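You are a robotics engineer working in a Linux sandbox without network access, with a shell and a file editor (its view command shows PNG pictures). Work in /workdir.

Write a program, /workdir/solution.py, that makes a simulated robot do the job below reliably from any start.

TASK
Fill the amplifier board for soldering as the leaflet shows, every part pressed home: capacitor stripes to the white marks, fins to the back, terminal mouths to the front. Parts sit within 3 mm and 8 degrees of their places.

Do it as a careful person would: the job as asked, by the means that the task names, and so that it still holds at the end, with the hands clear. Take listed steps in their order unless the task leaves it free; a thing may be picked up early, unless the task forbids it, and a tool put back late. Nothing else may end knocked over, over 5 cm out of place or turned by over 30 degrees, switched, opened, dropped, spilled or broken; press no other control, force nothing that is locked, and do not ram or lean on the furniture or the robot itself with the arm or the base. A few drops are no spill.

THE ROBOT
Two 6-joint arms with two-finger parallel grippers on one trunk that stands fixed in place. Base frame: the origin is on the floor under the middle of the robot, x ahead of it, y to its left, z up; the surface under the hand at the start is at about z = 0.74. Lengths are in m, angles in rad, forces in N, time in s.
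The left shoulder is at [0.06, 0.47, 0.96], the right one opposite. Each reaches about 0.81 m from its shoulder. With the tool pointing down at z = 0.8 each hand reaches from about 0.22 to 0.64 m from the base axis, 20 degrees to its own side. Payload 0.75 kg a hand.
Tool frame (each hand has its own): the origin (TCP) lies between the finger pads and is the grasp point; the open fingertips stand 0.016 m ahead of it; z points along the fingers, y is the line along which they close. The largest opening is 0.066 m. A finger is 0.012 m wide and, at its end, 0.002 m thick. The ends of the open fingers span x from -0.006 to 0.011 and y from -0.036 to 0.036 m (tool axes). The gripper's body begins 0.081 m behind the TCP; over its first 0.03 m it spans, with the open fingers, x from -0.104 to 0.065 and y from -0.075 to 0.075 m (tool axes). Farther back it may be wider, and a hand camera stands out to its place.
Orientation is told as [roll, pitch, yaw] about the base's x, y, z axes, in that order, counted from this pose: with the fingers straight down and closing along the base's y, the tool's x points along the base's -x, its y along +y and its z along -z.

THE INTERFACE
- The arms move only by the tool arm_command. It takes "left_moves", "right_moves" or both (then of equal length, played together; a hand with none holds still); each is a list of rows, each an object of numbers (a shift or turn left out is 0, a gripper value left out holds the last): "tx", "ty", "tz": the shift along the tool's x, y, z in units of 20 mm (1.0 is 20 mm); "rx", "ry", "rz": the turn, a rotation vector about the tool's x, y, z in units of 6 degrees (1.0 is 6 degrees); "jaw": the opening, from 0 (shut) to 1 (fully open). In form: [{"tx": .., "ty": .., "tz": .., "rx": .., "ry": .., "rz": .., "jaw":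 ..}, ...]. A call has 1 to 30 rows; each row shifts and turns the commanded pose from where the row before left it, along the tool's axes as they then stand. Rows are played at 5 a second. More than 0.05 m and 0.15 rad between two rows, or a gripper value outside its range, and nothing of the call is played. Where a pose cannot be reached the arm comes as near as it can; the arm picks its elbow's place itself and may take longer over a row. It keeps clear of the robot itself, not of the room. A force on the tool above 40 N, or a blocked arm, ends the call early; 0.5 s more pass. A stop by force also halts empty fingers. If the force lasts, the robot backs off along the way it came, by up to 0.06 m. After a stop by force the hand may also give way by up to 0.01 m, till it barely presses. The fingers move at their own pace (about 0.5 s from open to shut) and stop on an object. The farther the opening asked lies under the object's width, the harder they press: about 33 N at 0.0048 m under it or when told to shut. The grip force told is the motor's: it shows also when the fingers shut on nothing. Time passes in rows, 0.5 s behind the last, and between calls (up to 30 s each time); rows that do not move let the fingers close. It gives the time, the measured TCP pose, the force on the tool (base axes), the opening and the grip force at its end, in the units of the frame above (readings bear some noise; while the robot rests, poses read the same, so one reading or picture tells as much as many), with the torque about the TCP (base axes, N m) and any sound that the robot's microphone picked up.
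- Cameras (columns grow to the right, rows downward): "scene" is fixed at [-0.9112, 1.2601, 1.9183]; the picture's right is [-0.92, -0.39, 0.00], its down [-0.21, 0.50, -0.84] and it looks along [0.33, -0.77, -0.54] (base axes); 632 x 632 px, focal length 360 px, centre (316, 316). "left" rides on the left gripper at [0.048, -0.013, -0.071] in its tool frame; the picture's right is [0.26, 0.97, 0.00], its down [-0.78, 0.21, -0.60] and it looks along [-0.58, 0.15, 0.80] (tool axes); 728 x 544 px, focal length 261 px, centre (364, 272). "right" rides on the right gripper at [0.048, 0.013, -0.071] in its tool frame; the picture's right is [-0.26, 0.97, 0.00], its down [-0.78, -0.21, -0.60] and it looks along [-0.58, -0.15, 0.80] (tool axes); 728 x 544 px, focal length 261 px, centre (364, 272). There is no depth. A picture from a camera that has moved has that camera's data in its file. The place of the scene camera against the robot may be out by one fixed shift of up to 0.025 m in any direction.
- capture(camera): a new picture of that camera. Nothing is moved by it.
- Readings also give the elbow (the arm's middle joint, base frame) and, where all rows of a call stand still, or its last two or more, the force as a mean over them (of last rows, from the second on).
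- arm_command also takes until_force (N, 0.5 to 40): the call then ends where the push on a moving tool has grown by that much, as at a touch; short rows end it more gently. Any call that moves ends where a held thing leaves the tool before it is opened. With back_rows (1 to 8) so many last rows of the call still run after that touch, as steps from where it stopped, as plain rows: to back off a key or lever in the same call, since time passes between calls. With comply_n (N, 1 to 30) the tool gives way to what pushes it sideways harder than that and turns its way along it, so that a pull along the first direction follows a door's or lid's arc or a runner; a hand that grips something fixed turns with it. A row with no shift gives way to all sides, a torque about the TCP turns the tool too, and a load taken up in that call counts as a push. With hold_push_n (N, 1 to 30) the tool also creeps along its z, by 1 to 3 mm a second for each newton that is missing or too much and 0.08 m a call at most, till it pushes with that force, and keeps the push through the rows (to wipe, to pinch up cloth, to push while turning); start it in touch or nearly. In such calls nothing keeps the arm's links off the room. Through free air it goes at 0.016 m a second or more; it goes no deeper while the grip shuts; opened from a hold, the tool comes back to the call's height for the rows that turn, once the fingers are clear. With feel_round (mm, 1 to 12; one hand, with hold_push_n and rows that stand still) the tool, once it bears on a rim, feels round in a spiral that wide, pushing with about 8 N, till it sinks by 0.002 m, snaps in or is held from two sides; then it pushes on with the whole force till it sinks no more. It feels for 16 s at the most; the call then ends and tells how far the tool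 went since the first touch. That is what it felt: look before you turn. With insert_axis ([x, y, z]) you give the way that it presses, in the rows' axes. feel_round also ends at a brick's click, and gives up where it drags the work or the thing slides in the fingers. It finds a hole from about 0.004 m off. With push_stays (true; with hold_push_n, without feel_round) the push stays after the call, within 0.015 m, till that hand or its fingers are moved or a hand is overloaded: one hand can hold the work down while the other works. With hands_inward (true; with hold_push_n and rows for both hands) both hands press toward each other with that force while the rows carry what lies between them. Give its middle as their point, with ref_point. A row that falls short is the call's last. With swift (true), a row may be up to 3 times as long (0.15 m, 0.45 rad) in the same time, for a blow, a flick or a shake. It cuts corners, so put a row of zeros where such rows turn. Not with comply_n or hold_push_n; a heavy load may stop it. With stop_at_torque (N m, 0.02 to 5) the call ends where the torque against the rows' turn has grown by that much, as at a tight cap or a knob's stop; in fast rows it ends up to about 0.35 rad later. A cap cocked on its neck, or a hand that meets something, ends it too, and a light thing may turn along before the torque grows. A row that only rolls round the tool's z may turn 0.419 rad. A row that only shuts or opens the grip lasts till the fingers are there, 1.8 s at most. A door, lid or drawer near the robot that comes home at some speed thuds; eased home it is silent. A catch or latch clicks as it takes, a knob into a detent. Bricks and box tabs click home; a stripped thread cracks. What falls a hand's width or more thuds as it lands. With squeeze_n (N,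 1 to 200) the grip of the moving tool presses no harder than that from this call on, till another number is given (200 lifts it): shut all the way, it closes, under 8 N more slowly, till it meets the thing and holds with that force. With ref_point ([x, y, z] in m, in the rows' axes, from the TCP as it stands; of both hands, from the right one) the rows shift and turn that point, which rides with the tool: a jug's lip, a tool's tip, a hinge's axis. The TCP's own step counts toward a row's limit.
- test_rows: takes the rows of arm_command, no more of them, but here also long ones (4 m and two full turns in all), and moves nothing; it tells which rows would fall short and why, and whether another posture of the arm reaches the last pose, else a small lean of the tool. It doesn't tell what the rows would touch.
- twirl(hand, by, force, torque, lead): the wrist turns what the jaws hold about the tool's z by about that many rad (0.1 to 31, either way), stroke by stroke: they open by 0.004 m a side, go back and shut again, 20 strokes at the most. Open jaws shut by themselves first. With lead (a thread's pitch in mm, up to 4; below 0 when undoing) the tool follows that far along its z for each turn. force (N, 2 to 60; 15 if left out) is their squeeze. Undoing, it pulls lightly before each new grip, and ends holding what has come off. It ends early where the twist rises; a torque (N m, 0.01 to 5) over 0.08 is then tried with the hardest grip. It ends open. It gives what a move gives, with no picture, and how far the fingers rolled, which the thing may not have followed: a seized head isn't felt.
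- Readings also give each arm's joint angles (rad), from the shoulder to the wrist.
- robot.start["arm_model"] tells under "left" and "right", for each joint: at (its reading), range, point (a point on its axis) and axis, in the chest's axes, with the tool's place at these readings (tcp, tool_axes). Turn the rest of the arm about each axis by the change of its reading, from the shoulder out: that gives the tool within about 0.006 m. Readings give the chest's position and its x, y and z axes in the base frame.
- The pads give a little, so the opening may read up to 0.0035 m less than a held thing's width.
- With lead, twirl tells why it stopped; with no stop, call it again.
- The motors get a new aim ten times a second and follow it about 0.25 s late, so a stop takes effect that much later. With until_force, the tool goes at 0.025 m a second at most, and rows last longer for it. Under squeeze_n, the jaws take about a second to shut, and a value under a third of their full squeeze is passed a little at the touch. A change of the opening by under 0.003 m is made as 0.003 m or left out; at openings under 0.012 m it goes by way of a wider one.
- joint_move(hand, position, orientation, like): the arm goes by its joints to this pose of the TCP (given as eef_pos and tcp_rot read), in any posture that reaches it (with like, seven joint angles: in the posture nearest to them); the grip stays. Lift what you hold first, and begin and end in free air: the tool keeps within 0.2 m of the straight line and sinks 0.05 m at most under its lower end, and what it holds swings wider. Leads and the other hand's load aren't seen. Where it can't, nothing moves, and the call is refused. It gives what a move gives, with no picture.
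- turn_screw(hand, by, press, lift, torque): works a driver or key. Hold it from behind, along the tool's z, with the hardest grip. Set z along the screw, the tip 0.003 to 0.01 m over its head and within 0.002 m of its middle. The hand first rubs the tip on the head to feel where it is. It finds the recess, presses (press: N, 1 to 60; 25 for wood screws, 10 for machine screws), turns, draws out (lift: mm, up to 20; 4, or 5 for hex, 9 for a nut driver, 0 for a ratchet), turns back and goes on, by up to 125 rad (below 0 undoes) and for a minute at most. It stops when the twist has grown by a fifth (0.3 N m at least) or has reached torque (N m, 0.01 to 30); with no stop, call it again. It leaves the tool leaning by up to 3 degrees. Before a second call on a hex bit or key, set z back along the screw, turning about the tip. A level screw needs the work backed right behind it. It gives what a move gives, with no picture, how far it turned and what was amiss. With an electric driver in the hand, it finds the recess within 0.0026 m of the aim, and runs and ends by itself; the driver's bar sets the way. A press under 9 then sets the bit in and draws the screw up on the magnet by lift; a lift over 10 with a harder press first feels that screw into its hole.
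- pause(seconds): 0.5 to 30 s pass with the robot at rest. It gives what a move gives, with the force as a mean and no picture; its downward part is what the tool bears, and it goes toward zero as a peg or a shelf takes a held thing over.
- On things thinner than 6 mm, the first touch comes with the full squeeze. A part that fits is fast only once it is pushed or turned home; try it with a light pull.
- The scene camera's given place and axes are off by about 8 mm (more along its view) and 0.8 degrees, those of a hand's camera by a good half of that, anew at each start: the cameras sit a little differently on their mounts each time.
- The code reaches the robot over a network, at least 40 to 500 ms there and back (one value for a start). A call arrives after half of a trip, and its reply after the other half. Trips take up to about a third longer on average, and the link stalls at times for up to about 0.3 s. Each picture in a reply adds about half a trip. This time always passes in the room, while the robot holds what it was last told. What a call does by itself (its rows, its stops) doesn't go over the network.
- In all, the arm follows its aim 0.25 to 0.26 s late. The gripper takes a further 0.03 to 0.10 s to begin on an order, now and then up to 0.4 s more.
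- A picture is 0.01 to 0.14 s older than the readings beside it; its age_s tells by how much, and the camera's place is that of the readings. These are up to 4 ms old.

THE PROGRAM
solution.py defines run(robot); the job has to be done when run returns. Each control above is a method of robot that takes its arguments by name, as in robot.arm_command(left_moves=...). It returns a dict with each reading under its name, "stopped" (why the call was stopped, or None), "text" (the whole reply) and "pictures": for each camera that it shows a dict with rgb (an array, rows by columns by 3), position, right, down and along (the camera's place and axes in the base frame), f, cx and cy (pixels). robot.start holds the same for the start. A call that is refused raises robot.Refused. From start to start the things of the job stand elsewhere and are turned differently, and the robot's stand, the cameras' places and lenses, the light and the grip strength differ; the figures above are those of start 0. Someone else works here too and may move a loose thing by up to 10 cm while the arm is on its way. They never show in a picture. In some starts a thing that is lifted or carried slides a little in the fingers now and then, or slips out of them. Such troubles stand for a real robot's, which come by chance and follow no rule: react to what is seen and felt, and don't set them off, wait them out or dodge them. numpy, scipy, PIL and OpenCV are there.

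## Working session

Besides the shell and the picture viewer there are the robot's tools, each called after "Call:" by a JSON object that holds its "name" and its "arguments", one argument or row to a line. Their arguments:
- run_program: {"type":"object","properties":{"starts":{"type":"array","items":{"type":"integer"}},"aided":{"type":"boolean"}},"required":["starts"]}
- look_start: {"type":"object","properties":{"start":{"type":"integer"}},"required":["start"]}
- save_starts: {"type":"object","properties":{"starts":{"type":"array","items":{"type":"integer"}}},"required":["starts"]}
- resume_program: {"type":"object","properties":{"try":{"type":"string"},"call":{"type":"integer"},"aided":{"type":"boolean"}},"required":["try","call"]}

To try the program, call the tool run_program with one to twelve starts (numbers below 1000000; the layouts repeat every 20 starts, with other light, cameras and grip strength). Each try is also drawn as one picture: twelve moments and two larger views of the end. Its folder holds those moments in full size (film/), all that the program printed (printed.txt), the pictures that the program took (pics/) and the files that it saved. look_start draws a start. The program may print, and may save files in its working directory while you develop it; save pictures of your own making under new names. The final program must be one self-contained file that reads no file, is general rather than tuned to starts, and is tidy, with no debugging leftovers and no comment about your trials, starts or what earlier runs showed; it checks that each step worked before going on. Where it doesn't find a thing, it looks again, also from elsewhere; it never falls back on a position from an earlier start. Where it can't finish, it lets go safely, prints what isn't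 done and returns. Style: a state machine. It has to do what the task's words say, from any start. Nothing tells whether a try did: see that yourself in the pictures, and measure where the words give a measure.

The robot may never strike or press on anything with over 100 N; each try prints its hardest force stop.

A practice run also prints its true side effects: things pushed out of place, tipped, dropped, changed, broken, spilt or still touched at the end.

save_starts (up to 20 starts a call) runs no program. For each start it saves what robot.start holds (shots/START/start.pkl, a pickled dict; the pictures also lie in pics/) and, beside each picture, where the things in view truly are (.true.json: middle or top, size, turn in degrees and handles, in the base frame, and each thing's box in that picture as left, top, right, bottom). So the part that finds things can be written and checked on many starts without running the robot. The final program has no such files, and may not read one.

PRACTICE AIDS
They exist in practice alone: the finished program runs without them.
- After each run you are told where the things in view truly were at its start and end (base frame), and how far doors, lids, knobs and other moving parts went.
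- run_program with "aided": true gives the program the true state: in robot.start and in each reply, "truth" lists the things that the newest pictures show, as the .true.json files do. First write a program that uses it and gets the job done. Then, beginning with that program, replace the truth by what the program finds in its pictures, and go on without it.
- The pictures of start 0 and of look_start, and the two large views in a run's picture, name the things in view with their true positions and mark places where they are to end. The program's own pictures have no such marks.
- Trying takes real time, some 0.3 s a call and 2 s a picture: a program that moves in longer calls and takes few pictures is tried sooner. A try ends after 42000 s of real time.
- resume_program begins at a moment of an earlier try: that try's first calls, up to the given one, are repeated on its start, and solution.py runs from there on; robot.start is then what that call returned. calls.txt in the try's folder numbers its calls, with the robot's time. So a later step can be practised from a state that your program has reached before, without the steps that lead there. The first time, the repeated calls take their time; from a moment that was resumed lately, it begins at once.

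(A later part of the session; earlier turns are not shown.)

```bash
cd /workdir/dev; cat src/50_sight*
```

```text
# ---------------------------------------------------------------- seeing

READING_NOISE, FINGER_NOISE = spread(0.2 * MM, 0.8e-3), spread(0.3 * MM, 0.2 * DEG)
SEEN = 0.36     # the share of its edges that a part shows at least
SURE = 10.0     # what has to speak for a part's way round
STANDING = spread(mm(0.6, 1.5, 0.3), np.array([0.7, 0.7, 2.5]) * DEG)     # how well the pose of a part in its slot is known


def tints(rgb):
    """How clearly colours are the board's green, the tray's blue and the strips' pink, each from 0 to 1."""
    red, green, blue = np.moveaxis(rgb / (rgb.sum(-1, keepdims=True) + 30), -1, 0)
    excess = (green - np.maximum(red, blue) - 0.02, blue - np.maximum(red, green) - 0.02, np.minimum(red - green - 0.04, blue - green + 0.065))
    return np.clip(np.array(excess) / 0.04, 0, 1)


def find_by_colour(view, shape):
    """The rough pose of a flat shape whose front faces the robot, or None where too little of it shows."""
    cell, half = 4 * MM, 120
    xs, ys = np.arange(0.15, 0.95, cell), np.arange(-0.75, 0.75, cell)
    plane = np.stack([*np.meshgrid(xs, ys, indexing="ij"), np.full((len(xs), len(ys)), shape.LEVEL)], -1)
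    maps = (np.vstack([tints(view.colours(view.project(plane)[0])), np.ones((1, len(xs), len(ys)))]) * view.usable(plane)).astype(np.float32)
    model = np.zeros((4, 2 * half + 1, 2 * half + 1), np.float32)
    for tint, low, high, weight in shape.PATCHES:
        (x0, y0), (x1, y1) = np.rint(mm(low, high) / cell).astype(int) + half
        model[tint, x0:x1 + 1, y0:y1 + 1] = weight
    best, found = 0.08 * np.maximum(model, 0).sum(), None
    model[3] = -0.3 * np.maximum(model, 0).sum(0)       # what is in view and lacks its colour counts against a pose
    for yaw in range(-60, 61, 3):
        turn = cv2.getRotationMatrix2D((half, half), yaw, 1)
        score = sum(cv2.filter2D(seen, -1, cv2.warpAffine(wanted, turn, wanted.shape), borderType=cv2.BORDER_CONSTANT)
                    for seen, wanted in zip(maps, model) if wanted.any())
        if score.max() > best:
            best, found = score.max(), pose(plane[np.unravel_index(score.argmax(), score.shape)], rot(yaw * DEG * EZ))
    return found


class Fixture:
    """The tray or the amplifier board: a rough pose, and a step from it that the calibration holds."""

    def __init__(self, shape, calibration, columns):
        self.shape, self.calibration, self.columns = shape, calibration, columns
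        self.rough, self.lost = None, True

    @property
    def frame(self):
        return nudged(self.rough, self.calibration.state[self.columns])

    def doubt(self, shift, turn):
        """It may have slid by about this much."""
        self.calibration.doubt(self.columns.start, (shift, shift, 0, 0, 0, turn))

    def restart(self, rough):
        self.rough = rough
        self.calibration.state[self.columns.start + np.array([0, 1, 5])] = 0
        self.doubt(40 * MM, 6 * DEG)

    def seen_from(self, arm, joints):
        """Its pose in a camera's frame, and how the calibration's state moves it."""
        camera, slope = arm.camera_at(joints)
        slope = -slope
        slope[:, self.columns] = lever(camera[:3, 3] - self.frame[:3, 3])
        return inv(camera) @ self.frame, both(camera[:3, :3].T) @ slope


class Part:
    """A part, with its pose relative to its holder: the tray, an arm or the board. facing is what speaks for its way round."""

    def __init__(self, kind, holder, where, facing=0.0):
        self.kind, self.facing, self.failed_grips = kind, facing, []
        self.give(holder, where)

    def give(self, holder, where):
        self.holder, self.relative = holder, inv(holder.frame) @ where

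    @property
    def where(self):
        return self.holder.frame @ self.relative


class Scene:
    """What is known of the bench, and the looks that keep it up to date."""

    def __init__(self, robot):
        self.robot, self.calibration = robot, Calibration()
        self.arms = [Arm(robot, name, self.calibration) for name in ("left", "right")]
        self.tray, self.board = Fixture(Tray, self.calibration, Calibration.TRAY), Fixture(Board, self.calibration, Calibration.BOARD)
        self.parts = []

    def fixtures(self):
        return [(fixture.frame, fixture.shape.solids) for fixture in (self.tray, self.board) if fixture.rough is not None]

    def bodies(self, without=None):
        return [(part.where, part.kind.solids) for part in self.parts if part is not without]

    def obstacles(self, without=None):
        around = [] if self.tray.rough is None else [(self.tray.frame, Tray.surroundings)]
        return self.bodies(without) + self.fixtures() + around

    def snapshot(self, arm, fingers=False):
        """Take a picture with this hand's camera and mask the fingers in it. The fingers can tell how the camera sits on the hand."""
        for _ in range(3):      # again while the arm is still coming to rest
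            reply, before = self.robot.capture(camera=arm.name), arm.told
            picture = reply["pictures"][arm.name]
            arm.listen(reply)
            arm.refine(camera_pose(picture) @ inv(arm.told_mount))
            if np.linalg.norm(arm.told[:3, 3] - before[:3, 3]) < 1.5 * MM:
                break
        view = View(picture, np.eye(4))
        self.calibration.doubt(arm.first, 2e-4 + 2e-3 * np.abs(arm.joints - arm.last_look))
        arm.last_look = arm.joints
        if fingers:
            self.sight(view, arm.seen_from_camera, FINGER_NOISE, Hand.outline(arm.gap), 40, 0.7, 12)
        mask = np.zeros(view.free.shape, np.uint8)
        for finger in Hand.fingers(arm.gap):
            pixels = view.project(apply(inv(arm.mount), finger))[0]
            cv2.fillConvexPoly(mask, cv2.convexHull(np.clip(pixels, -3000, 3000).astype(np.int32)), 1)
        view.free = cv2.dilate(mask, np.ones((7, 7), np.uint8)) == 0
        return view

    def sight(self, view, predict, noise, edges, fewest=100, needed=0.45, tries=1):
        """Fit a thing's edges and learn from that. Returns whether they fit, or None where too few are in view."""
        def outline(view, step):
            rows = carried(step @ predicted, edges)
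            return rows[view.usable(rows[:, 0:3])]

        view.camera = np.eye(4)
        predicted, slope = predict()
        covariance = 2 * self.calibration.expected(slope, 2 * noise)
        fit = fit_pose([view], outline, np.eye(4), covariance)
        for step in np.random.default_rng(0).multivariate_normal(np.zeros(6), covariance / 2, tries - 1):
            if fit.agreement < needed + 0.1:
                fit = max(fit, fit_pose([view], outline, np.eye(4), covariance, start=nudged(np.eye(4), step)), key=lambda each: each.evidence)
        view.fits.append(fit)
        if fit.count < fewest:
            return None
        if fit.agreement > needed:
            known = np.linalg.inv(covariance)
            self.calibration.learn(Sighting(predict, noise, fit.frame @ predicted, np.linalg.inv(fit.covariance) - known, known @ difference(fit.frame, np.eye(4))))
        return fit.agreement > needed

    def sight_fixture(self, arm, view, fixture):
        frame, eye = fixture.frame, (arm.tool @ arm.mount)[:3, 3]
        edges = fixture.shape.outline(apply(inv(frame), eye))
        edges = edges[np.linalg.norm(apply(frame, edges[:, 0:3]) - eye, axis=1) < 0.45]
        points = apply(frame, edges[:, 0:3])
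        edges = edges[unhidden(eye, points, self.fixtures(), -0.2 * MM) & unhidden(eye, points, self.bodies(), 0.7 * MM)]
        fits = self.sight(view, partial(fixture.seen_from, arm, arm.joints), READING_NOISE, edges)
        view.camera = arm.tool @ arm.mount
        return fits

    def look(self, arm, fingers=False):
        """Take a picture and learn from the fixtures in it. Returns the view."""
        view = self.snapshot(arm, fingers)
        at_strips = abs(apply(inv(self.tray.frame), arm.tool[:3, 3])[1]) > 0.16
        near, far = (self.tray, self.board) if at_strips else (self.board, self.tray)
        self.sight_fixture(arm, view, far)
        fits = self.sight_fixture(arm, view, near)
        if fits is False:
            near.doubt(6 * MM, 2 * DEG)
            fits = self.sight_fixture(arm, view, near)
        near.lost = fits is False
        return view

    def survey(self, arm):
        """Find both fixtures by their colours from high up. Returns whether their edges confirm it."""
        view, calibration = self.snapshot(arm, fingers=True), self.calibration
        for fixture in (self.tray, self.board):
            view.camera = arm.tool @ arm.mount
            rough = find_by_colour(view, fixture.shape)
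            if rough is None:
                return False
            if fixture.rough is None or fixture.lost and calibration.first_sightings is None:
                fixture.restart(rough)
            seen, turn = inv(view.camera) @ rough, both(view.camera[:3, :3].T)
            doubt = turn @ spread(10 * MM, np.array([4, 4, 2.5]) * DEG) @ turn.T
            doubt[:3, :3] += np.outer(seen[:3, 3], seen[:3, 3]) * 0.08 ** 2
            doubt = lever(-seen[:3, 3]) @ doubt @ lever(-seen[:3, 3]).T
            calibration.learn(Sighting(partial(fixture.seen_from, arm, arm.joints), READING_NOISE, seen, np.linalg.inv(doubt)))
            fixture.lost = not self.sight_fixture(arm, view, fixture)
        return not (self.tray.lost or self.board.lost)

    def outline_of(self, kind, others):
        def outline(view, frame):
            eye = view.camera[:3, 3]
            edges = carried(frame, kind.outline(apply(inv(frame), eye)))
            edges = edges[view.usable(edges[:, 0:3])]
            return edges[unhidden(eye, edges[:, 0:3], others, -0.5 * MM)]

        return outline

    def around(self, frame, without=None):
        return [body for body in self.bodies(without) if np.linalg.norm(body[0][:3, 3] - frame[:3, 3]) < 0.09] + self.fixtures()

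    def fit_part(self, views, kind, prior, covariance, without=None):
        """Fit a part's pose; the covariance is in the part's own axes."""
        turn = both(prior[:3, :3])
        return fit_pose(views, self.outline_of(kind, self.around(prior, without)), prior, turn @ covariance @ turn.T)

    def fit_either_way(self, views, kind, prior, covariance, without=None, facing=0.0):
        """Fit a part as it is thought to stand and turned half round. Returns the likelier fit and what speaks for its way round."""
        fit = self.fit_part(views, kind, prior, covariance, without)
        if not kind.polar:
            return fit, SURE
        turned = self.fit_part(views, kind, prior @ HALF_TURN, covariance, without)
        if kind is TERMINAL:
            facing += sum(self.mouths(view, fit.frame, without) - self.mouths(view, turned.frame, without) for view in views)
        else:
            facing += fit.evidence - turned.evidence
        return fit if facing >= 0 else turned, min(abs(facing), 3 * SURE)

    def mouths(self, view, frame, without):
        """What speaks for a terminal block's mouths lying on this front: they are much darker than the wall over them."""
        grid = mm(*((-6.4, y + across, up) for y in (-5, 5) for across in (-1.5, 0, 1.5) for up in (-1.5, 0, 1.5)))
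        points, eye = apply(frame, np.array([grid + 6 * MM * EZ, grid + 14 * MM * EZ])), view.camera[:3, 3]
        in_view = view.usable(points).all() and unhidden(eye, points[0], self.around(frame, without), 0.5 * MM).all()
        if not in_view or unit(points[0, 0] - eye) @ frame[:3, 0] < 0.33:
            return 0.0
        mouth, wall = np.median(view.colours(view.project(points)[0])[..., 2], axis=1)
        return float(np.clip(60 * (0.67 - mouth / max(wall, 1)), -15, 15))

    @staticmethod
    def bare(views, kind, frame):
        """Whether the views show a strip's pink where this part would be."""
        points = apply(frame, kind.core)
        samples = [(view.colours(view.project(points)[0]), view.rgb[::8, ::8, 0]) for view in views if view.usable(points).all()]
        shares = [np.mean(tints(rgb)[PINK] * (rgb[:, 0] > 0.55 * np.percentile(red, 95))) for rgb, red in samples]
        return bool(shares) and np.mean(shares) > 0.5

    @staticmethod
    def nearest_views(views, frame):
        """The three views that show a place best."""
        views = (view for view in views if view.usable(apply(frame, corners_of((-8, -15, 0), (8, 15, 25)))).mean() > 0.7)
        return sorted(views, key=lambda view: np.linalg.norm(view.camera[:3, 3] - frame[:3, 3] - mm(-70, 0, 90)))[:3]

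    def scan(self, views, seat, kinds):
        """The likeliest part within 8 mm of a seat, along its slot, as kind, fit and facing; None where there is none."""
        frame = self.tray.frame @ pose(seat)
        views = self.nearest_views(views, frame)
        steps = np.outer(np.arange(-8, 8.1, 0.5) * MM, np.r_[frame[:3, 1], 0, 0, 0])
        guesses = []
        for kind in kinds:
            for start in (frame, frame @ HALF_TURN)[:1 + (kind is TRANSISTOR)]:
                outlines = [(view, self.outline_of(kind, [])(view, start)) for view in views[:2]]
                score = sum(Profiles(view, edges, frame[:3, 3], 24).score(steps, 1.0) for view, edges in outlines if len(edges) > 3)
                start = nudged(start, steps[np.argmax(score)])
                if views and not self.bare(views, kind, start):
                    guesses.append((np.max(score), kind, start))
        guesses.sort(key=lambda guess: -guess[0])
        found = [(kind, *self.fit_either_way(views, kind, start, STANDING)) for _, kind, start in guesses[:3]]
        found = [(kind, fit, facing) for kind, fit, facing in found if fit.evidence > 0 and not self.bare(views, kind, fit.frame)]
        return max(found, key=lambda each: each[1].evidence, default=None)

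    def find_parts(self, views, side):
        """What the views seem to show on this side of the tray."""
        found = [self.scan(views, mm(x, y, Tray.CRADLE_SEAT), [FUSE]) for x, y in Tray.CRADLES if y * side > 0]
        found += [self.scan(views, mm(x, side * y, Tray.TOP), PINNED) for x in Tray.ROWS for y in np.arange(Tray.SLOT[0] + 11, Tray.SLOT[1], 14)]
        return list(filter(None, found))

    def lacking(self, kind):
        return sum(place[0] is kind for step in LEAFLET for place in step) - sum(part.kind is kind for part in self.parts)

    def take_stock(self, found):
        """Add the parts that aren't known yet; one that the leaflet doesn't ask for has to show more clearly."""
        for kind, fit, facing in sorted(found, key=lambda each: -each[1].evidence):
            clear = fit.agreement > (SEEN if self.lacking(kind) > 0 else SEEN + 0.2)
            if clear and clearance(apply(fit.frame, kind.skin), self.bodies()) > 0:
                self.parts.append(Part(kind, self.tray, fit.frame, facing))

    def spot(self, views, part, doubt=STANDING):
        """Look for a part where it is thought to stand, and note how it does. Returns whether it is there."""
        for doubt, needed in ((doubt, SEEN), (6 * STANDING, SEEN), (spread(2.5 * MM, 6 * DEG), SEEN + 0.12)):
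            fit, facing = self.fit_either_way(views, part.kind, part.where, doubt, part, part.facing)
            if fit.agreement > needed and not self.bare(views, part.kind, fit.frame):
                part.give(part.holder, fit.frame)
                part.facing = facing
                return True
        return False
```

```bash
cd /workdir/dev; cat src/60_grips* src/70_hands*
```

```text
# ---------------------------------------------------------------- choosing grips

PLAY_ROUND_PART = 8 * MM    # how much wider than the part the fingers open
PRESS_SPARE = 0.075         # what the shoulder's aim needs beyond its place to press a part home


def hand_axes(heading, lean):
    """The tool's axes with the fingers leaning toward a heading; in degrees."""
    return rot(heading * DEG * EZ) @ rot(-lean * DEG * EY) @ DOWN


def clearance(points, bodies, enough=0.02):
    """How near the points come to the bodies."""
    least = enough
    for frame, solids in bodies:
        local = apply(inv(frame), points)
        if len(solids) <= 3 and np.abs(local).max(1).min() > 0.045 + enough:
            continue
        for solid in solids:
            near = local[local[:, 2] < solid.height + least]
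            if len(near):
                least = min(least, solid.distance(near).min())
    return least


class Grip:
    """A way to hold a part: the tool's pose in the part's frame. With no width, the shut fingertips stand on it."""

    def __init__(self, tool, width, cost=0.0, firmness=0):
        self.tool, self.width, self.cost, self.firmness = tool, width, cost, firmness
        self.opening = max(width + PLAY_ROUND_PART, 14 * MM) if width else 0.0

    def is_like(self, other):
        step = difference(self.tool, other.tool)
        return self.width == other.width and np.linalg.norm(step[:3]) < 3.5 * MM and np.linalg.norm(step[3:]) < 11 * DEG


def over_corners(kind, heading):
    return heading % 90 != 0 and not kind.round


def pad_places(kind, heading, lean):
    """Where the pads may lie on a part, in mm from the middle of a hold."""
    if kind is FUSE:        # so that the leaning fingers stand midway between the clips
        return [rot(heading * DEG * EZ) @ (0.13 * lean + 0.2, 0, 4.7 + 0.06 * abs(lean))]
    return [height * EZ for height in np.arange(9, kind.height / MM - (11 if over_corners(kind, heading) else 3), 4)]


@lru_cache(maxsize=None)
def upright_grips(kind):
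    """All grips from above, the best first: those that lean little and hold low."""
    grips = [Grip(pose((np.r_[middle, 0] + pad) * MM, hand_axes(heading + turn, lean)) @ pose(-Hand.PAD), width * MM,
                  cost + abs(lean) + 0.8 * max(pad[2] - 9, 0) + 3 * (lean < 0), 14 if over_corners(kind, heading) else kind.firmness)
             for heading, middle, width, cost in kind.holds for turn in (0, 180) for lean in range(-30, 61, 3)
             for pad in pad_places(kind, heading + turn, lean)]
    return sorted(grips, key=lambda grip: grip.cost)


@lru_cache(maxsize=None)
def pushes(kind):
    """All ways to set the shut fingertips on a part, the best first."""
    return [Grip(pose(kind.top, hand_axes(heading, lean)) @ pose(-Hand.TIP), 0.0, lean) for lean in range(0, 61, 3) for heading in range(0, 360, 15)]


class Place:
    """A place on the board: its seats, which are one or both ways round, the part that stands in it, and whether that is home."""

    def __init__(self, kind, x, y):
        seat = pose(mm(x, y, 0) + FUSE_SEAT * (kind is FUSE))
        self.kind, self.seats = kind, [seat] if kind.polar else [seat, seat @ HALF_TURN]
        self.part, self.home, self.failures = None, False, 0

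    def height_of(self, relative):
        """How high a part with this pose on the board stands over its seat; infinite where its feet are beside it."""
        misses = [apply(inv(seat) @ relative, self.kind.feet) - self.kind.feet for seat in self.seats]
        return min(miss[:, 2].max() if np.abs(miss[:, :2]).max() < 3 * MM else np.inf for miss in misses)


class Errand:
    """One carry: an arm takes a part with a grip and sets it on a seat of the tray or the board."""

    def __init__(self, part, arm, grip, fixture, seat):
        self.part, self.arm, self.grip, self.fixture, self.seat = part, arm, grip, fixture, seat

    @property
    def goal(self):
        return self.fixture.frame @ self.seat


class Planner:
    """Finds the arm and the grip with which a part can be taken where it is and set down where it is wanted."""
    NEEDED, WANTED = 1.7 * MM, 4 * MM      # room round the hand

    def __init__(self, scene, part):
        self.scene, self.part = scene, part
        self.obstacles = scene.obstacles(part)

    def hover(self, grip):
        """How far over a grip the hand moves freely, with the fingers well over the part."""
        return max(40 * MM, self.part.kind.height - apply(grip.tool, Hand.PAD)[2] + 20 * MM)

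    def room(self, arm, grip, frame, opening=None, spare=None):
        """The room round the hand when it has this grip on the part in this pose; none where the arm can't get there."""
        tool = frame @ grip.tool
        if arm.posture(tool, spare) is None or arm.posture(raised(tool, self.hover(grip))) is None:
            return -np.inf
        return clearance(apply(tool, Hand.points(arm.mount, opening or grip.opening, grip.width)), self.obstacles, self.WANTED)

    def cost(self, arm, grip, frame, spare=0.03):
        room = self.room(arm, grip, frame, spare=spare)
        if room < self.NEEDED:
            return np.inf
        joints = arm.posture(frame @ grip.tool)
        return 5 * (self.WANTED - room) / MM + 70 * max(0.85 - joints[2], 0) + 0.5 * abs(joints[5])

    def widest_opening(self, arm, grip):
        wider = (min(grip.opening + more, Hand.OPENING) for more in mm(8, 4))
        return next((opening for opening in wider if self.room(arm, grip, self.part.where, opening) >= self.WANTED), grip.opening)

    def options(self, grips, frames, spare=0.03):
        """The ways to hold the part in one of these poses, the cheapest first, as (cost, arm, grip, number of the pose)."""
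        found, cheapest = [], np.inf
        for grip in grips:
            if grip.cost > cheapest + 45:
                break
            for arm in self.scene.arms:
                for number, frame in enumerate(frames):
                    found.append((grip.cost + self.cost(arm, grip, frame, spare), arm, grip, number))
                    cheapest = min(cheapest, found[-1][0])
        return sorted((option for option in found if option[0] < np.inf), key=lambda option: option[0])

    def cheapest(self, options, frame, bound=np.inf):
        """The cheapest of the options that suit another pose as well, with its cost in all. Grips that failed cost more."""
        found = None
        for option in options:
            cost, arm, grip, _ = option
            if cost >= bound:
                break
            cost += self.cost(arm, grip, frame)
            if cost < bound:
                cost += 8 * sum(map(grip.is_like, self.part.failed_grips))
            if cost < bound:
                found, bound = option, cost
        return found, bound

    def free_seats(self):
        """The seats on the tray that have room for the part."""
        kind, tray, others = self.part.kind, self.scene.tray.frame, self.scene.bodies(self.part)
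        spots = [mm(x, side * y, Tray.TOP) for x in Tray.ROWS for side in (-1, 1) for y in range(Tray.SLOT[0] + 20, Tray.SLOT[1] - 19, 25)]
        spots = [mm(x, y, Tray.CRADLE_SEAT) for x, y in Tray.CRADLES] if kind is FUSE else spots
        seats = [pose(spot) @ turn for spot in spots for turn in (np.eye(4), HALF_TURN)]
        seats += [pose(mm(Tray.LEDGE, y, 0)) for y in (0, -40, 40) if kind is TRANSISTOR]
        return [seat for seat in seats if clearance(apply(tray @ seat, kind.skin), others) > 12 * MM]

    def puts(self, place):
        return self.options(upright_grips(self.part.kind), [self.scene.board.frame @ seat for seat in place.seats], PRESS_SPARE)

    def route(self, place, puts):
        """The first errand on the way to a place on the board: straight there, or to a seat on the tray for a new grip."""
        part, tray = self.part, self.scene.tray
        put, _ = self.cheapest(puts, part.where)
        if put:
            return Errand(part, put[1], put[2], self.scene.board, place.seats[put[3]])
        takes, errand, bound = self.options(upright_grips(part.kind), [part.where]), None, np.inf
        for stop in self.free_seats() if takes else ():
            put, second = self.cheapest(puts, tray.frame @ stop, bound - takes[0][0] / 2)
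            take, first = self.cheapest(takes, tray.frame @ stop, 2 * (bound - second)) if put else (None, None)
            if take:
                errand, bound = Errand(part, take[1], take[2], tray, stop), first / 2 + second
        return errand

    def way_back(self, arm, grip):
        """The errand that sets the held part on the tray again; None where no seat suits its grip."""
        tray = self.scene.tray

        def merit(seat):
            frame = tray.frame @ seat
            return self.room(arm, grip, frame) + 3 * MM * (self.cost(arm, grip, frame) < np.inf) - 0.02 * np.linalg.norm((frame - self.part.where)[:3, 3])

        seats = [seat for seat in self.free_seats() if self.room(arm, grip, tray.frame @ seat) > -2.5 * MM]
        return Errand(self.part, arm, grip, tray, max(seats, key=merit)) if seats else None


def next_errand(scene, places, parts):
    """Pair parts of one kind with places so that the grips are good, and plan for the first place. None where there is no way."""
    planners = [Planner(scene, part) for part in parts]
    puts = [planners[0].puts(place) for place in places]
    costs = np.empty((len(places), len(parts)))
    for (i, j), _ in np.ndenumerate(costs):
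        distance = np.linalg.norm((scene.board.frame @ places[i].seats[0] - parts[j].where)[:3, 3])
        costs[i, j] = min(planners[j].cheapest(puts[i], parts[j].where)[1], 150) + 200 * distance ** 2 - 1000 * (distance < 10 * MM)
    costs[0] -= 1000        # the first place gets a part even where there are too few
    partner = linear_sum_assignment(costs)[1][0]
    routes = (planners[j].route(places[0], puts[0]) for j in sorted(range(len(parts)), key=lambda j: j != partner))
    return next(filter(None, routes), None)


# ---------------------------------------------------------------- moving among the things

class Trouble(Exception):
    """A step didn't work."""


class Worker:
    """The moves of one arm among the things on the bench."""
    ROOM = 15 * MM          # kept to all things on the way
    GRIP_MOMENT = 0.04      # N m that a part bears without swinging between the fingers

    def __init__(self, scene, arm):
        self.scene, self.arm, self.gap_at_grasp = scene, arm, 0.0

    @property
    def held(self):
        return next((part for part in self.scene.parts if part.holder is self.arm), None)

    def travel(self, goal, opening=None):
        """Go to a pose in free air, over whatever stands between."""
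        arm, part = self.arm, self.held
        end = arm.posture(goal)
        if end is None:
            raise Trouble("a pose is out of reach")
        points = Hand.points(arm.mount, max(arm.gap, opening or 0))
        if part:
            points = np.vstack([points, apply(part.relative, part.kind.skin)])
        obstacles = self.scene.obstacles(part)
        for lift in (0, 0.05, 0.1, 0.16, 0.24):
            rise = lift * np.eye(6)[1]
            path = arm.sweep(arm.joints - rise, end - rise)
            if all(clearance(apply(arm.tool_at(joints), points), obstacles, self.ROOM) >= self.ROOM for joints in path[:-1]):
                break
        if lift:
            path = arm.sweep(arm.joints, arm.joints - rise) + path + arm.sweep(end - rise, end)
        if not arm.follow(path, opening, still=2):
            raise Trouble("the arm was stopped on its way")

    def visit(self, frame, place, heading=0, lean=0, opening=Hand.OPENING):
        """Bring the hand to a place in a frame, leaning further if its reach asks for that. Returns whether it got there."""
        goals = (frame @ pose(place, hand_axes(heading, lean + more)) for more in (0, 10, -10, 20, 30))
        goal = next((goal for goal in goals if self.arm.posture(goal) is not None), None)
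        if goal is not None:
            self.travel(goal, None if self.held else opening)
        return goal is not None

    def stand_by(self):
        """Get out of the other arm's way, well above the bench."""
        place = np.array([0.38, 0.42 * self.arm.side, BENCH + 0.26])
        if np.linalg.norm(self.arm.tool[:3, 3] - place) > 0.05:
            self.visit(np.eye(4), place)

    def find_fixtures(self):
        side = self.arm.side
        lookouts = ((0.47, 0.15, -20), (0.40, 0.05, -10), (0.45, 0.3, -35), (0.5, 0.0, 0), (0.35, 0.2, 10))
        if not any(self.visit(np.eye(4), (x, side * y, BENCH + 0.26), side * heading, 25) and self.scene.survey(self.arm) for x, y, heading in lookouts):
            raise Trouble("the tray and the board aren't found")

    def get_clear(self):
        """Rise until the fingers are over all things."""
        height = min(Board.LEVEL + 75 * MM - self.arm.tool[2, 3], 60 * MM)
        if height > 0:
            self.rise(height)

    def go(self, goal, stride=20 * MM, learn=True):
        """Go straight to a pose."""
        path = self.arm.line(goal, stride)
        if path is None or not self.arm.follow(path, learn=learn):
            raise Trouble("the arm was stopped")

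    def rise(self, height, stride=8 * MM):
        """Go straight up; at the end of the arm's reach, by the shoulder alone."""
        arm = self.arm
        path = arm.line(raised(arm.tool, height), stride) or arm.sweep(arm.joints, arm.joints - 1.7 * height * np.eye(6)[1])
        if not arm.follow(path, learn=False):
            raise Trouble("the arm was stopped as it rose")

    def miss(self, goal, point):
        """How far a point of the tool is from where it is in the goal's pose."""
        return apply(self.arm.tool, point) - apply(goal, point)

    def trim(self, goal, point, across, along, tries=6):
        """Move until a point of the tool is within so much of its goal, sideways and in height. Returns what is left."""
        for _ in range(tries):
            miss = self.miss(goal, point)
            if np.hypot(*miss[:2]) < across and abs(miss[2]) < along:
                break
            self.go(raised(goal, miss[2]) if abs(miss[2]) < along else goal)
        return self.miss(goal, point)

    def look(self):
        view = self.scene.look(self.arm)
        if self.scene.tray.lost or self.scene.board.lost:
            raise Trouble("the tray or the board isn't where it was")
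        return view

    def spot(self, part, doubt=STANDING):
        return self.scene.spot([self.look()], part, doubt)

    def check_held(self, slide=0.5 * MM, pivot=2 * DEG):
        """Look how the part lies between the fingers. Returns whether it is seen."""
        arm, part = self.arm, self.held
        if arm.gap < 2 * MM:
            raise Trouble(f"the {part.kind.name} has left the fingers")
        if arm.gap < self.gap_at_grasp - 1.0 * MM and not part.kind.round:
            self.lay_flat(part)
        views = [self.look()]
        slope = both(part.relative[:3, :3].T) @ lever(part.relative[:3, 3] - Hand.PAD)
        doubts = (spread((slide, 0.4 * MM, slide), (1.5 * DEG, pivot, 1.5 * DEG)), spread(mm(3, 0.5, 3), np.array([3, 10, 3]) * DEG))
        fits = (self.scene.fit_part(views, part.kind, part.where, slope @ doubt @ slope.T, part) for doubt in doubts)
        fit = next(fits)
        if fit.agreement < 0.5:
            slid = next(fits)
            fit = slid if slid.agreement > fit.agreement + 0.08 else fit
        if fit.agreement > SEEN:
            part.give(arm, fit.frame)
        return fit.agreement > SEEN

    def lay_flat(self, part):
        """The fingers have closed further, so the part has turned between them until its sides lie on the pads."""
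        heading, middle, width, _ = min(part.kind.holds[:2], key=lambda hold: abs(hold[2] * MM - self.arm.gap - 1 * MM))
        closing, middle = part.relative[1, :3], pose(mm(*middle, 0))
        turn = (np.arctan2(-closing[0], closing[1]) - heading * DEG + np.pi / 2) % np.pi - np.pi / 2
        part.relative = part.relative @ middle @ pose(axes=rot(turn * EZ)) @ inv(middle)
        self.gap_at_grasp = self.arm.gap

    def astray(self, goal, leeway):
        """How far the held part's feet are beside their seat, as a share of the leeway along the seat's x and y."""
        feet = self.held.kind.feet
        return np.linalg.norm((apply(inv(goal) @ self.held.where, feet) - feet).mean(0)[:2] / leeway)

    def land(self, goal, leeway):
        """Lower the held part until its feet touch their seat, aiming off by how it missed before."""
        part = self.held
        tool, feet, depth = goal @ inv(part.relative), apply(part.relative, part.kind.feet.mean(0)), part.kind.depth
        aim = tool
        for attempt in range(8):
            self.trim(raised(aim, depth + 7 * MM), feet, 1.0 * MM, 2.5 * MM, 4)
            self.go(raised(aim, depth - 2 * MM), 4 * MM, learn=False)
            if self.astray(goal, leeway) < 1 + 0.04 * attempt:
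                return
            aim = pose(-0.4 * np.clip(self.miss(tool, feet), -1.5 * MM, 1.5 * MM) * (1, 1, 0)) @ aim
            self.go(raised(aim, depth + 7 * MM), learn=False)
        raise Trouble(f"the {part.kind.name} can't be brought over its seat")

    def pressing(self, tool, point, forces, feet=None):
        """Press a point of the tool down ever harder. After each step, yields the force and the point's height over its place in a pose.

        A part can swing about the fingers' closing line, so the hand is kept over it that way, and braced where it overhangs the part's feet.
        """
        arm, ahead, rest = self.arm, unit(np.cross(tool[:3, 1], EZ)), apply(tool, point)
        overhang, tall = (0, 1) if feet is None else (np.clip(0, min((feet - rest) @ ahead), max((feet - rest) @ ahead)), (rest - feet[0])[2])
        bias, forces, waits = 0.0, list(forces), 3
        while forces:
            miss = self.miss(tool, point)
            drift = miss @ ahead
            bias = np.clip(bias - 700 * np.sign(drift) * max(abs(drift) - 0.5 * MM, 0), -3, 3)
            brace = np.sign(overhang) * max(forces[0] * abs(overhang) - self.GRIP_MOMENT, 0) / tall
            if not arm.press(-1.2 * drift * ahead - np.clip(miss[2], 0, 2 * MM) * EZ, (brace + bias) * ahead - forces[0] * EZ, rest + miss, 2):
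                return
            miss = self.miss(tool, point)
            yield forces[0], miss[2]
            if abs(miss @ ahead) > 4 * MM or arm.force[2] > 34:
                return
            if abs(miss @ ahead) > 1.5 * MM and waits:
                waits -= 1
            else:
                forces.pop(0)

    def press(self, goal, leeway, forces, done):
        """Press the landed part until done(height over its seat) holds, or it sticks or slips. Returns the height that it was left at."""
        part, height = self.held, np.inf
        for force, height in self.pressing(goal @ inv(part.relative), Hand.PAD, forces, apply(goal, part.kind.feet)):
            stuck = height > 0.7 * part.kind.depth and self.astray(goal, leeway) > 1.3
            if done(height) or stuck or height < -0.4 * MM:
                break
        self.ease()
        return height

    def push(self, tool, forces, done):
        """Push a standing part with the shut fingertips, which are to end at this pose, until done() holds. Returns the last force."""
        self.trim(raised(tool, 14 * MM), Hand.TIP, 1.0 * MM, 2.5 * MM)
        self.go(tool, 4 * MM, learn=False)
        force, miss = 0, self.miss(tool, Hand.TIP)
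        if np.hypot(*miss[:2]) < 2.5 * MM:
            for force, height in self.pressing(raised(self.arm.tool, -miss[2]), Hand.TIP, forces):
                if done() or height < -4 * MM:
                    break
            self.ease()
        return force

    def ease(self):
        """Stop pressing; the board may have crept meanwhile."""
        self.arm.press(np.zeros(3), -1e-6 * EZ, apply(self.arm.tool, Hand.PAD), 2)
        self.scene.board.doubt(1 * MM, 0.3 * DEG)

    def open(self):
        self.arm.play([], max(self.arm.gap + PLAY_ROUND_PART + 1 * MM, 14 * MM), still=1)
```

```bash
cd /workdir/dev; cat src/80_job* dbg.py hook.py
```

```text
# ---------------------------------------------------------------- the job

class State(Enum):
    SURVEY = auto()         # find the tray and the board, and learn how the arms truly move
    STOCK = auto()          # find the parts
    CHOOSE = auto()         # plan the next carry
    EXAMINE = auto()        # make sure which way round a part stands
    APPROACH = auto()       # look at the part from close by
    GRASP = auto()
    CARRY = auto()
    SET_DOWN = auto()       # on the tray, for a new grip
    INSERT = auto()
    RELEASE = auto()
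    PUSH = auto()           # with the fingertips, where the grip couldn't press the part home
    RECOVER = auto()
    LAY_DOWN = auto()       # let go of a part that no seat takes
    INSPECT = auto()
    FINISH = auto()
    DONE = auto()


class Job:
    """The state machine. Each state is the method of its name and returns the next state."""
    TRIES = 8           # failures after which a place is left as it is
    PATIENCE = 25       # troubles without progress after which the job is given up
    GRIP_FORCES, PUSH_FORCES = (5, 10, 14, 18, 22), (5, 10, 15, 19, 23, 26, 29, 32)

    def __init__(self, robot):
        self.scene = Scene(robot)
        self.workers = [Worker(self.scene, arm) for arm in self.scene.arms]
        self.places = [Place(*place) for step in LEAFLET for place in step]
        self.place, self.worker, self.errand = self.places[0], self.workers[0], None
        self.searches = self.inspections = self.troubles = 0

    def run(self):
        state = State.SURVEY
        while state is not State.DONE:
            try:
                state = getattr(self, state.name.lower())()
            except (Trouble, self.scene.robot.Refused, np.linalg.LinAlgError) as trouble:
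                print(f"{state.name.lower()}: {trouble}")
                state = self.after_trouble(state)
        left = [place.kind.name for place in self.places if not place.home]
        print(f"Not pressed home: {', '.join(left)}." if left else "All parts are pressed home.")

    def after_trouble(self, state):
        self.troubles += 1
        self.place.failures += state is not State.INSPECT
        if state is State.FINISH:
            return State.DONE
        if self.troubles < self.PATIENCE and state is not State.SURVEY:
            return State.RECOVER
        return State.LAY_DOWN if self.worker.held and state is not State.LAY_DOWN else State.FINISH

    def use(self, arm):
        """Make this arm the one at work; the other one stands by."""
        for worker in self.workers:
            if worker.arm is not arm:
                worker.stand_by()
        self.worker = self.workers[self.scene.arms.index(arm)]
        return self.worker

    def loose_parts(self, kind):
        seated = [place.part for place in self.places]
        return [part for part in self.scene.parts if part.kind is kind and part not in seated]

    def open_places(self):
        return [place for place in self.places if not place.home and place.failures < self.TRIES]

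    def forget(self, part):
        """A part isn't where it was thought to be."""
        self.scene.parts.remove(part)
        for place in self.places:
            if place.part is part:
                place.part, place.home = None, False

    # finding things

    def survey(self):
        scene = self.scene
        for arm in scene.arms:
            worker, side = self.use(arm), arm.side
            worker.find_fixtures()
            for x, y, z, heading, lean, opening in ((-15, 200, 150, 0, 10, 66), (-45, 100, 120, -25, 20, 40), (-5, 0, 120, -40, 42, 20),
                                                    (-85, 30, 120, -50, 20, 66), (-45, 140, 120, -90, 0, 66), (-15, 280, 120, 60, 0, 40)):
                if worker.visit(scene.tray.frame, mm(x, side * y, z), side * heading, lean, opening * MM):
                    scene.look(arm, fingers=True)
        scene.calibration.settle()
        return State.STOCK

    def stock(self):
        scene = self.scene
        x, y, heading = ((0, 0, 0), (-20, 35, 15), (15, -30, -20))[self.searches % 3]
        self.searches += 1
        found = []
        for arm in sorted(scene.arms, key=lambda arm: arm is not self.worker.arm):
            worker, side, views = self.use(arm), arm.side, []
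            for row, along in ((-100, 315), (-40, 315), (20, 315), (20, 245), (-40, 245), (-100, 245), (-120, 60)):
                if worker.visit(scene.tray.frame, mm(row + x, side * (along + y), 103), side * heading):
                    views.append(worker.look())
            found += scene.find_parts(views, side)
        scene.take_stock(found)
        return State.CHOOSE

    def look_closely(self, part, doubt=STANDING):
        """Look at a part from the front until it is seen and its way round is sure. Returns whether it is seen."""
        worker = self.use(min(self.scene.arms, key=lambda arm: np.linalg.norm(arm.shoulder - part.where[:3, 3])))
        seen = False
        for x, y, heading in ((-15, 0, 0), (-40, 20, -20), (-5, -20, 25)):
            if worker.visit(pose(part.where[:3, 3]), mm(x, y * worker.arm.side, 75), heading * worker.arm.side, 20):
                seen |= worker.spot(part, doubt)
            if seen and part.facing >= SURE:
                break
        return seen

    def examine(self):
        part = self.errand.part
        if not self.look_closely(part):
            self.forget(part)
            raise Trouble(f"the {part.kind.name} isn't where it was")
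        if part.facing < SURE:
            raise Trouble(f"it isn't clear which way round the {part.kind.name} stands")
        return State.CHOOSE

    # one part's way

    def choose(self):
        if not self.open_places():
            return State.INSPECT
        place = self.place = self.open_places()[0]
        if place.part:
            return State.PUSH
        parts = self.loose_parts(place.kind)
        places = [other for other in self.open_places() if other.kind is place.kind and other.part is None]
        self.errand = next_errand(self.scene, places, parts) if parts else None
        if self.errand is None:
            place.failures += 2
            return State.STOCK
        return State.APPROACH if self.errand.part.facing >= SURE else State.EXAMINE

    def approach(self):
        part, grip, worker = self.errand.part, self.errand.grip, self.use(self.errand.arm)
        worker.travel(raised(part.where @ grip.tool, self.hover()), self.planner().widest_opening(worker.arm, grip))
        if not worker.spot(part) and not self.look_closely(part):
            self.forget(part)
            raise Trouble(f"the {part.kind.name} isn't where it was")
        step = difference(raised(part.where @ grip.tool, self.hover()), worker.arm.tool)
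        if np.linalg.norm(step[:3]) > 20 * MM or np.linalg.norm(step[3:]) > 10 * DEG or part.facing < SURE:
            self.place.failures += 1
            return State.CHOOSE
        return State.GRASP

    def planner(self):
        return Planner(self.scene, self.errand.part)

    def hover(self):
        return self.planner().hover(self.errand.grip)

    def grasp(self):
        part, grip, worker, arm = self.errand.part, self.errand.grip, self.worker, self.errand.arm
        part.failed_grips.append(grip)      # until it has worked
        goal, top = part.where @ grip.tool, part.kind.height - apply(grip.tool, Hand.PAD)[2]
        worker.trim(raised(goal, top + 19 * MM), Hand.PAD, 1.5 * MM, 4 * MM)
        if top > 8 * MM:
            worker.go(raised(goal, top - 4 * MM), 6 * MM)
            if worker.miss(goal, Hand.PAD)[2] > top + 2 * MM:
                raise Trouble(f"a finger stands on the {part.kind.name}")
        worker.go(goal, 6 * MM)
        if np.linalg.norm(worker.trim(goal, Hand.PAD, 1.0 * MM, 1.5 * MM)) > 3.5 * MM:
            raise Trouble(f"the fingers don't get down to the {part.kind.name}")
        arm.play([], 0, still=1)
        if not -5 * MM < arm.gap - grip.width < 2 * MM or arm.gap < 2 * MM:
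            raise Trouble(f"the fingers don't hold the {part.kind.name} as planned")
        worker.gap_at_grasp = max(arm.gap, grip.width - 1.4 * MM)
        part.give(arm, part.where)
        part.relative[1, 3] -= apply(part.relative, apply(grip.tool, Hand.PAD))[1]      # the fingers have centred it
        worker.rise(12 * MM, 4 * MM)
        worker.rise(self.hover() - 12 * MM)
        self.check_grip(0.8 * MM, 3 * DEG)
        return State.CARRY

    def true_grip(self):
        return Grip(inv(self.errand.part.relative), self.errand.arm.gap + 1 * MM)

    def check_grip(self, *doubts):
        """Look how the part is held. For the board it has to be seen, and held so that the hand has room there."""
        errand = self.errand
        seen = self.worker.check_held(*doubts)
        if errand.fixture is self.scene.board and not seen:
            raise Trouble(f"the {errand.part.kind.name} isn't seen between the fingers")
        if self.planner().room(errand.arm, self.true_grip(), errand.goal) < (-0.5 if errand.fixture is self.scene.board else -3.5) * MM:
            raise Trouble(f"the {errand.part.kind.name} is held so that the hand has no room at its seat")

    def carry(self):
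        errand = self.errand
        self.worker.travel(raised(errand.goal @ inv(errand.part.relative), self.hover()))
        self.check_grip()
        return State.INSERT if errand.fixture is self.scene.board else State.SET_DOWN

    def land(self, leeway):
        errand, worker = self.errand, self.worker
        worker.go(raised(errand.goal @ inv(errand.part.relative), errand.part.kind.depth + 12 * MM), 8 * MM)
        self.check_grip()
        worker.land(errand.goal, leeway)

    def set_down(self):
        errand, leeway = self.errand, mm(0.9, 3)
        for low_enough in mm(1.5, 1.5, 2.5, 3.5):
            self.land(leeway)
            if self.worker.press(errand.goal, leeway, (3, 5, 7), lambda height: height < 1.0 * MM) < low_enough:
                errand.part.give(errand.fixture, errand.goal)
                return State.RELEASE
        raise Trouble(f"the {errand.part.kind.name} doesn't go into its slot")

    def insert(self):
        """Land the part and press it in, anew from above where it doesn't enter."""
        errand, worker, place, board = self.errand, self.worker, self.place, self.scene.board
        part, arm = errand.part, errand.arm
        for entered in (0.65, 0.7, 0.8):
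            self.land(part.kind.leeway)
            arm.sounds = ""
            forces = [force for force in self.GRIP_FORCES if force <= errand.grip.firmness]
            height = worker.press(errand.goal, part.kind.leeway, forces, lambda height: "snap" in arm.sounds)
            if "snap" in arm.sounds:
                place.part, place.home, self.troubles = part, True, 0
                part.give(board, errand.goal)
                return State.RELEASE
            part.give(arm, raised(part.where, max(2 * MM - height, 0)))     # it may have slipped between the fingers
            seen = worker.check_held(2 * MM, 4 * DEG)
            slope = (inv(errand.goal) @ part.where)[2, 1]
            if part.kind is FUSE and abs(slope) > 1.5 * DEG:        # its higher end lies on the clip's end stop
                errand.seat = errand.seat @ pose(-0.45 * MM * np.sign(slope) * EY)
            elif seen and place.height_of(inv(board.frame) @ part.where) < entered * part.kind.depth:
                place.part = part
                part.give(board, part.where)
                return State.RELEASE
        part.facing = 0.0
        raise Trouble(f"the {part.kind.name} doesn't go in")

    def release(self):
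        part, worker = self.errand.part, self.worker
        part.failed_grips.clear()
        worker.open()
        worker.rise(self.hover())
        self.check_standing(part)
        return State.CHOOSE

    def check_standing(self, part, doubt=STANDING):
        """Look whether a part stands where it was left."""
        if not self.worker.spot(part, doubt) and not self.look_closely(part, doubt):
            self.forget(part)
            raise Trouble(f"the {part.kind.name} isn't seen where it was left")
        if self.place.part is part and self.place.height_of(part.relative) == np.inf:
            self.place.part, self.place.home = None, False
            raise Trouble(f"the {part.kind.name} stands beside its place")

    def push(self):
        place, part = self.place, self.place.part
        seat = max((self.scene.board.frame @ seat for seat in place.seats), key=lambda seat: seat[:3, 0] @ part.where[:3, 0])
        options = Planner(self.scene, part).options(pushes(part.kind), [seat], PRESS_SPARE)
        if not options:
            raise Trouble(f"the fingertips can't get at the {part.kind.name}")
        _, arm, grip, _ = options[min(3 * place.failures, len(options) - 1)]
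        worker, lean = self.use(arm), spread(mm(0.6, 0.6, 1.5), 2 * DEG)
        worker.travel(raised(seat @ grip.tool, 35 * MM), grip.opening)
        self.check_standing(part, lean)
        top = apply(part.where, part.kind.top) - apply(seat, part.kind.top)
        arm.sounds = ""
        force = worker.push(pose(top * (1, 1, 0)) @ seat @ grip.tool, self.PUSH_FORCES, lambda: "snap" in arm.sounds)
        worker.rise(35 * MM)
        if "snap" in arm.sounds:
            part.give(part.holder, seat)
        self.check_standing(part, lean)
        place.home = "snap" in arm.sounds or force > 25 and place.height_of(part.relative) < 1.0 * MM
        if not place.home:
            raise Trouble(f"the {part.kind.name} isn't home")
        self.troubles = 0
        return State.CHOOSE

    # when things go wrong

    def recover(self):
        """Get clear, find the tray and the board again if they are lost, and bring a held part back to the tray."""
        worker, scene = self.worker, self.scene
        worker.arm.play([], still=2)
        if worker.held and worker.arm.gap < 2 * MM:
            self.forget(worker.held)
        if not worker.held:
            worker.open()
        worker.get_clear()
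        if scene.tray.lost or scene.board.lost:
            worker.find_fixtures()
        if not worker.held:
            return State.CHOOSE
        if self.place.failures > self.TRIES + 2:
            return State.LAY_DOWN
        errand = Planner(scene, worker.held).way_back(worker.arm, self.true_grip())
        self.errand = errand or self.errand
        return State.CARRY if errand else State.LAY_DOWN

    def lay_down(self):
        """Lower the held part onto a bare stretch of the tray and let go."""
        worker, tray = self.worker, self.scene.tray.frame
        part, arm = worker.held, worker.arm
        if not worker.visit(tray, mm(-115, arm.side * 130, 90)):
            raise Trouble("there is no place to lay the part down")
        lowest = min(apply(part.where, part.kind.skin)[:, 2].min(), apply(arm.tool, Hand.TIP)[2])
        worker.rise(tray[2, 3] - lowest)
        self.forget(part)
        worker.open()
        worker.get_clear()
        return State.CHOOSE if self.troubles < self.PATIENCE else State.FINISH

    # the end

    def inspect(self):
        """Look the board over; what isn't seen home is taken up again."""
        scene, views, doubt = self.scene, [], spread(mm(0.6, 0.6, 1.0), 1.5 * DEG)
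        self.inspections += 1
        if self.inspections > 3:
            return State.FINISH
        for arm in sorted(scene.arms, key=lambda arm: arm is not self.worker.arm):
            worker = self.use(arm)
            for x, y, heading in ((-50, 120, 0), (10, 100, -20), (-40, 40, -20)):
                if worker.visit(scene.board.frame, mm(x, arm.side * y, 85), arm.side * heading, 20):
                    views.append(worker.look())
        for place in self.places:
            part = place.part
            if part and not scene.spot(scene.nearest_views(views, part.where), part, doubt) and not self.look_closely(part, doubt):
                self.forget(part)
            elif part and place.height_of(part.relative) == np.inf:
                place.home, place.failures = False, self.TRIES      # pulling it out would tear the board from its holder
            elif part and place.height_of(part.relative) > 2.5 * MM:
                place.home = False
        return State.CHOOSE if self.open_places() else State.FINISH

    def finish(self):
        for worker in self.workers:
            worker.stand_by()
        return State.DONE


def run(robot):
    Job(robot).run()


# ---- development hooks
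import pickle, time, os
np.set_printoptions(precision=1,suppress=True,linewidth=200)
class D: views=[]; calls=[]; truth=None; n=0; job=None; state=''; t0=time.time(); log=open('log.txt','w'); fits=[]
def say(*a): print(*a,file=D.log,flush=True)
class Rec:
    def __init__(s,robot): s.r=robot; s.start=robot.start; s.Refused=robot.Refused
    def __getattr__(s,k):
        def f(**kw):
            rep=getattr(s.r,k)(**kw); D.n+=1
            if rep.get('truth'): D.truth=rep['truth']
            extra=[l for l in rep['text'].split('\n') if not l.startswith(('left','right','chest','t:','taken','stops so far'))]
            if extra and extra!=['heard: snap']: say('     !',D.n,extra)
            D.calls.append((k,kw,{a:b for a,b in rep.items() if a not in('pictures','truth','text')}))
            return rep
        return f
def gdesc(T):
    R=T[:3,:3]; return 'hd %.0f ln %.0f h %.0f'%(np.degrees(np.arctan2(-R[0,1],R[1,1])),np.degrees(np.arcsin(R[2,0]*-1)),apply(T,Hand.PAD)[2]*1e3)
def truth(part):
    c=apply(part.where,mm(0,0,10)); T=[t for t in (D.truth or []) if part.kind.name.split()[-1] in t['name'] and (part.kind.name.split()[-1]!='capacitor' or part.kind.name in t['name'])]
    if not T: return ''
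    t=min(T,key=lambda t:np.linalg.norm(t['centre']-c)); return t['centre'][:2],t['yaw'],t['tilt'],t['foot_top_z'][0]
def wrap(cls,name):
    def deco(g):
        f=getattr(cls,name); setattr(cls,name,lambda s,*a,**k:g(f,s,*a,**k))
    return deco
for _st in State:
    if _st is State.DONE: continue
    def _g(f,s,_n=_st.name):
        D.state=_n; D.job=s; n=D.n
        try: r=f(s)
        except Trouble as t: say('  TROUBLE',_n,t,'call',D.n); raise
        if _n=='CHOOSE' and r is State.APPROACH:
            e=s.errand; say('%s %s %s %s %s -> %s call %d t %.0f'%(e.part.kind.name,s.place.seats[0][:2,3]*1e3,e.part.relative[:2,3]*1e3,e.arm.name,gdesc(e.grip.tool),'board' if e.fixture is s.scene.board else e.seat[:2,3]*1e3,D.n,time.time()-D.t0))
        if _n=='STOCK': say('stock',len(s.scene.parts),D.n,round(time.time()-D.t0),' '.join('%s%.0f,%.0f%s'%(p.kind.name[:4],*(p.relative[:2,3]*1e3),'f'*int(p.relative[0,0]<0)) for p in s.scene.parts if p.holder is s.scene.tray))
        if _n in('PUSH','INSPECT','EXAMINE','RECOVER','LAY_DOWN'): say('  ',_n,'->',r.name,D.n,'home',sum(p.home for p in s.places))
        if _n in('RELEASE','STOCK','FINISH','RECOVER'): save()
        if _n=='RELEASE' and globals().get('LIMIT') and sum(p.home for p in s.places)>=LIMIT: return State.FINISH
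        return r
    wrap(Job,_st.name.lower())(_g)
def save(): pickle.dump((D.views,D.calls),open('x.pkl','wb'))
def snap_parts(sc): return [(p.kind.name,p.where,isinstance(p.holder,Arm)) for p in sc.parts]
@wrap(Scene,'look')
def _(f,s,arm,fingers=False):
    c=inv(s.board.frame)@arm.tool; v=f(s,arm,fingers); D.moved=(apply(inv(s.board.frame)@arm.tool,Hand.PAD)-apply(c,Hand.PAD))*1e3; D.fits=[]
    D.look='v%d %s mv %.1f'%(len(D.views),'/'.join('%.2f'%x.agreement for x in v.fits),np.linalg.norm(D.moved))
    D.views.append(dict(tag=D.state,camera=v.camera,gap=arm.gap,tool=arm.tool,f=v.f,hand=arm.name,truth=D.truth,n=D.n,board=s.board.frame,tray=s.tray.frame,parts=snap_parts(s),mount=arm.mount))
    if D.state in('SURVEY','STOCK') and (np.linalg.norm(D.moved)>3 or v.fits[-1].agreement<.5): say('   ',D.look,D.moved)
    return v
@wrap(Scene,'fit_part')
def _(f,s,*a,**k):
    r=f(s,*a,**k); D.fits.append('%.2f'%r.agreement); return r
def _seen(name):
    def g(f,s,*a,**k):
        part=a[0] if name=='spot' else s.held; F=part.relative
        try: return f(s,*a,**k)
        finally:
            d=difference(part.relative,F); D.views[-1]['parts']=snap_parts(s.scene)
            say('   %-5s'%D.state[:5].lower(),D.look,'fit','/'.join(D.fits),d[:3]*1e3,d[3:]/DEG,'gap %.1f'%(s.arm.gap*1e3),truth(part))
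    wrap(Worker,name)(g)
_seen('spot'); _seen('check_held')
@wrap(Worker,'land')
def _(f,s,goal,across):
    n=D.n; f(s,goal,across); W=inv(goal)@s.held.where; say('     land',(apply(W,s.held.kind.feet)-s.held.kind.feet).mean(0)*1e3,rotvec(W[:3,:3])/DEG,'calls',D.n-n)
@wrap(Worker,'pressing')
def _(f,s,tool,point,forces,feet=None):
    ahead=unit(np.cross(tool[:3,1],EZ)); B=np.array([ahead,np.cross(EZ,ahead),EZ]); out=[]
    try:
        for force,h in f(s,tool,point,forces,feet):
            out.append('%d:%.1f,%.1f,%.1f(%d)%s'%(force,*(B@s.miss(tool,point)*1e3),s.arm.force[2],'S'*('snap' in s.arm.sounds and D.state!='SET_DOWN'))); yield force,h
    finally: say('     %s'%D.state[:4].lower(),*out)
def run(robot):
    try: Job(Rec(robot)).run()
    finally: save(); print('calls',D.n,'time',round(time.time()-D.t0))
_run=run
def run(robot):
    if abs(robot.start['left_eef_pos'][2]-1.1037)<4e-4 or abs(robot.start['left_eef_pos'][2]-1.0444)<4e-4:
        Job.GRIP_FORCES=(5,8); print('forced push')
    _run(robot)
```

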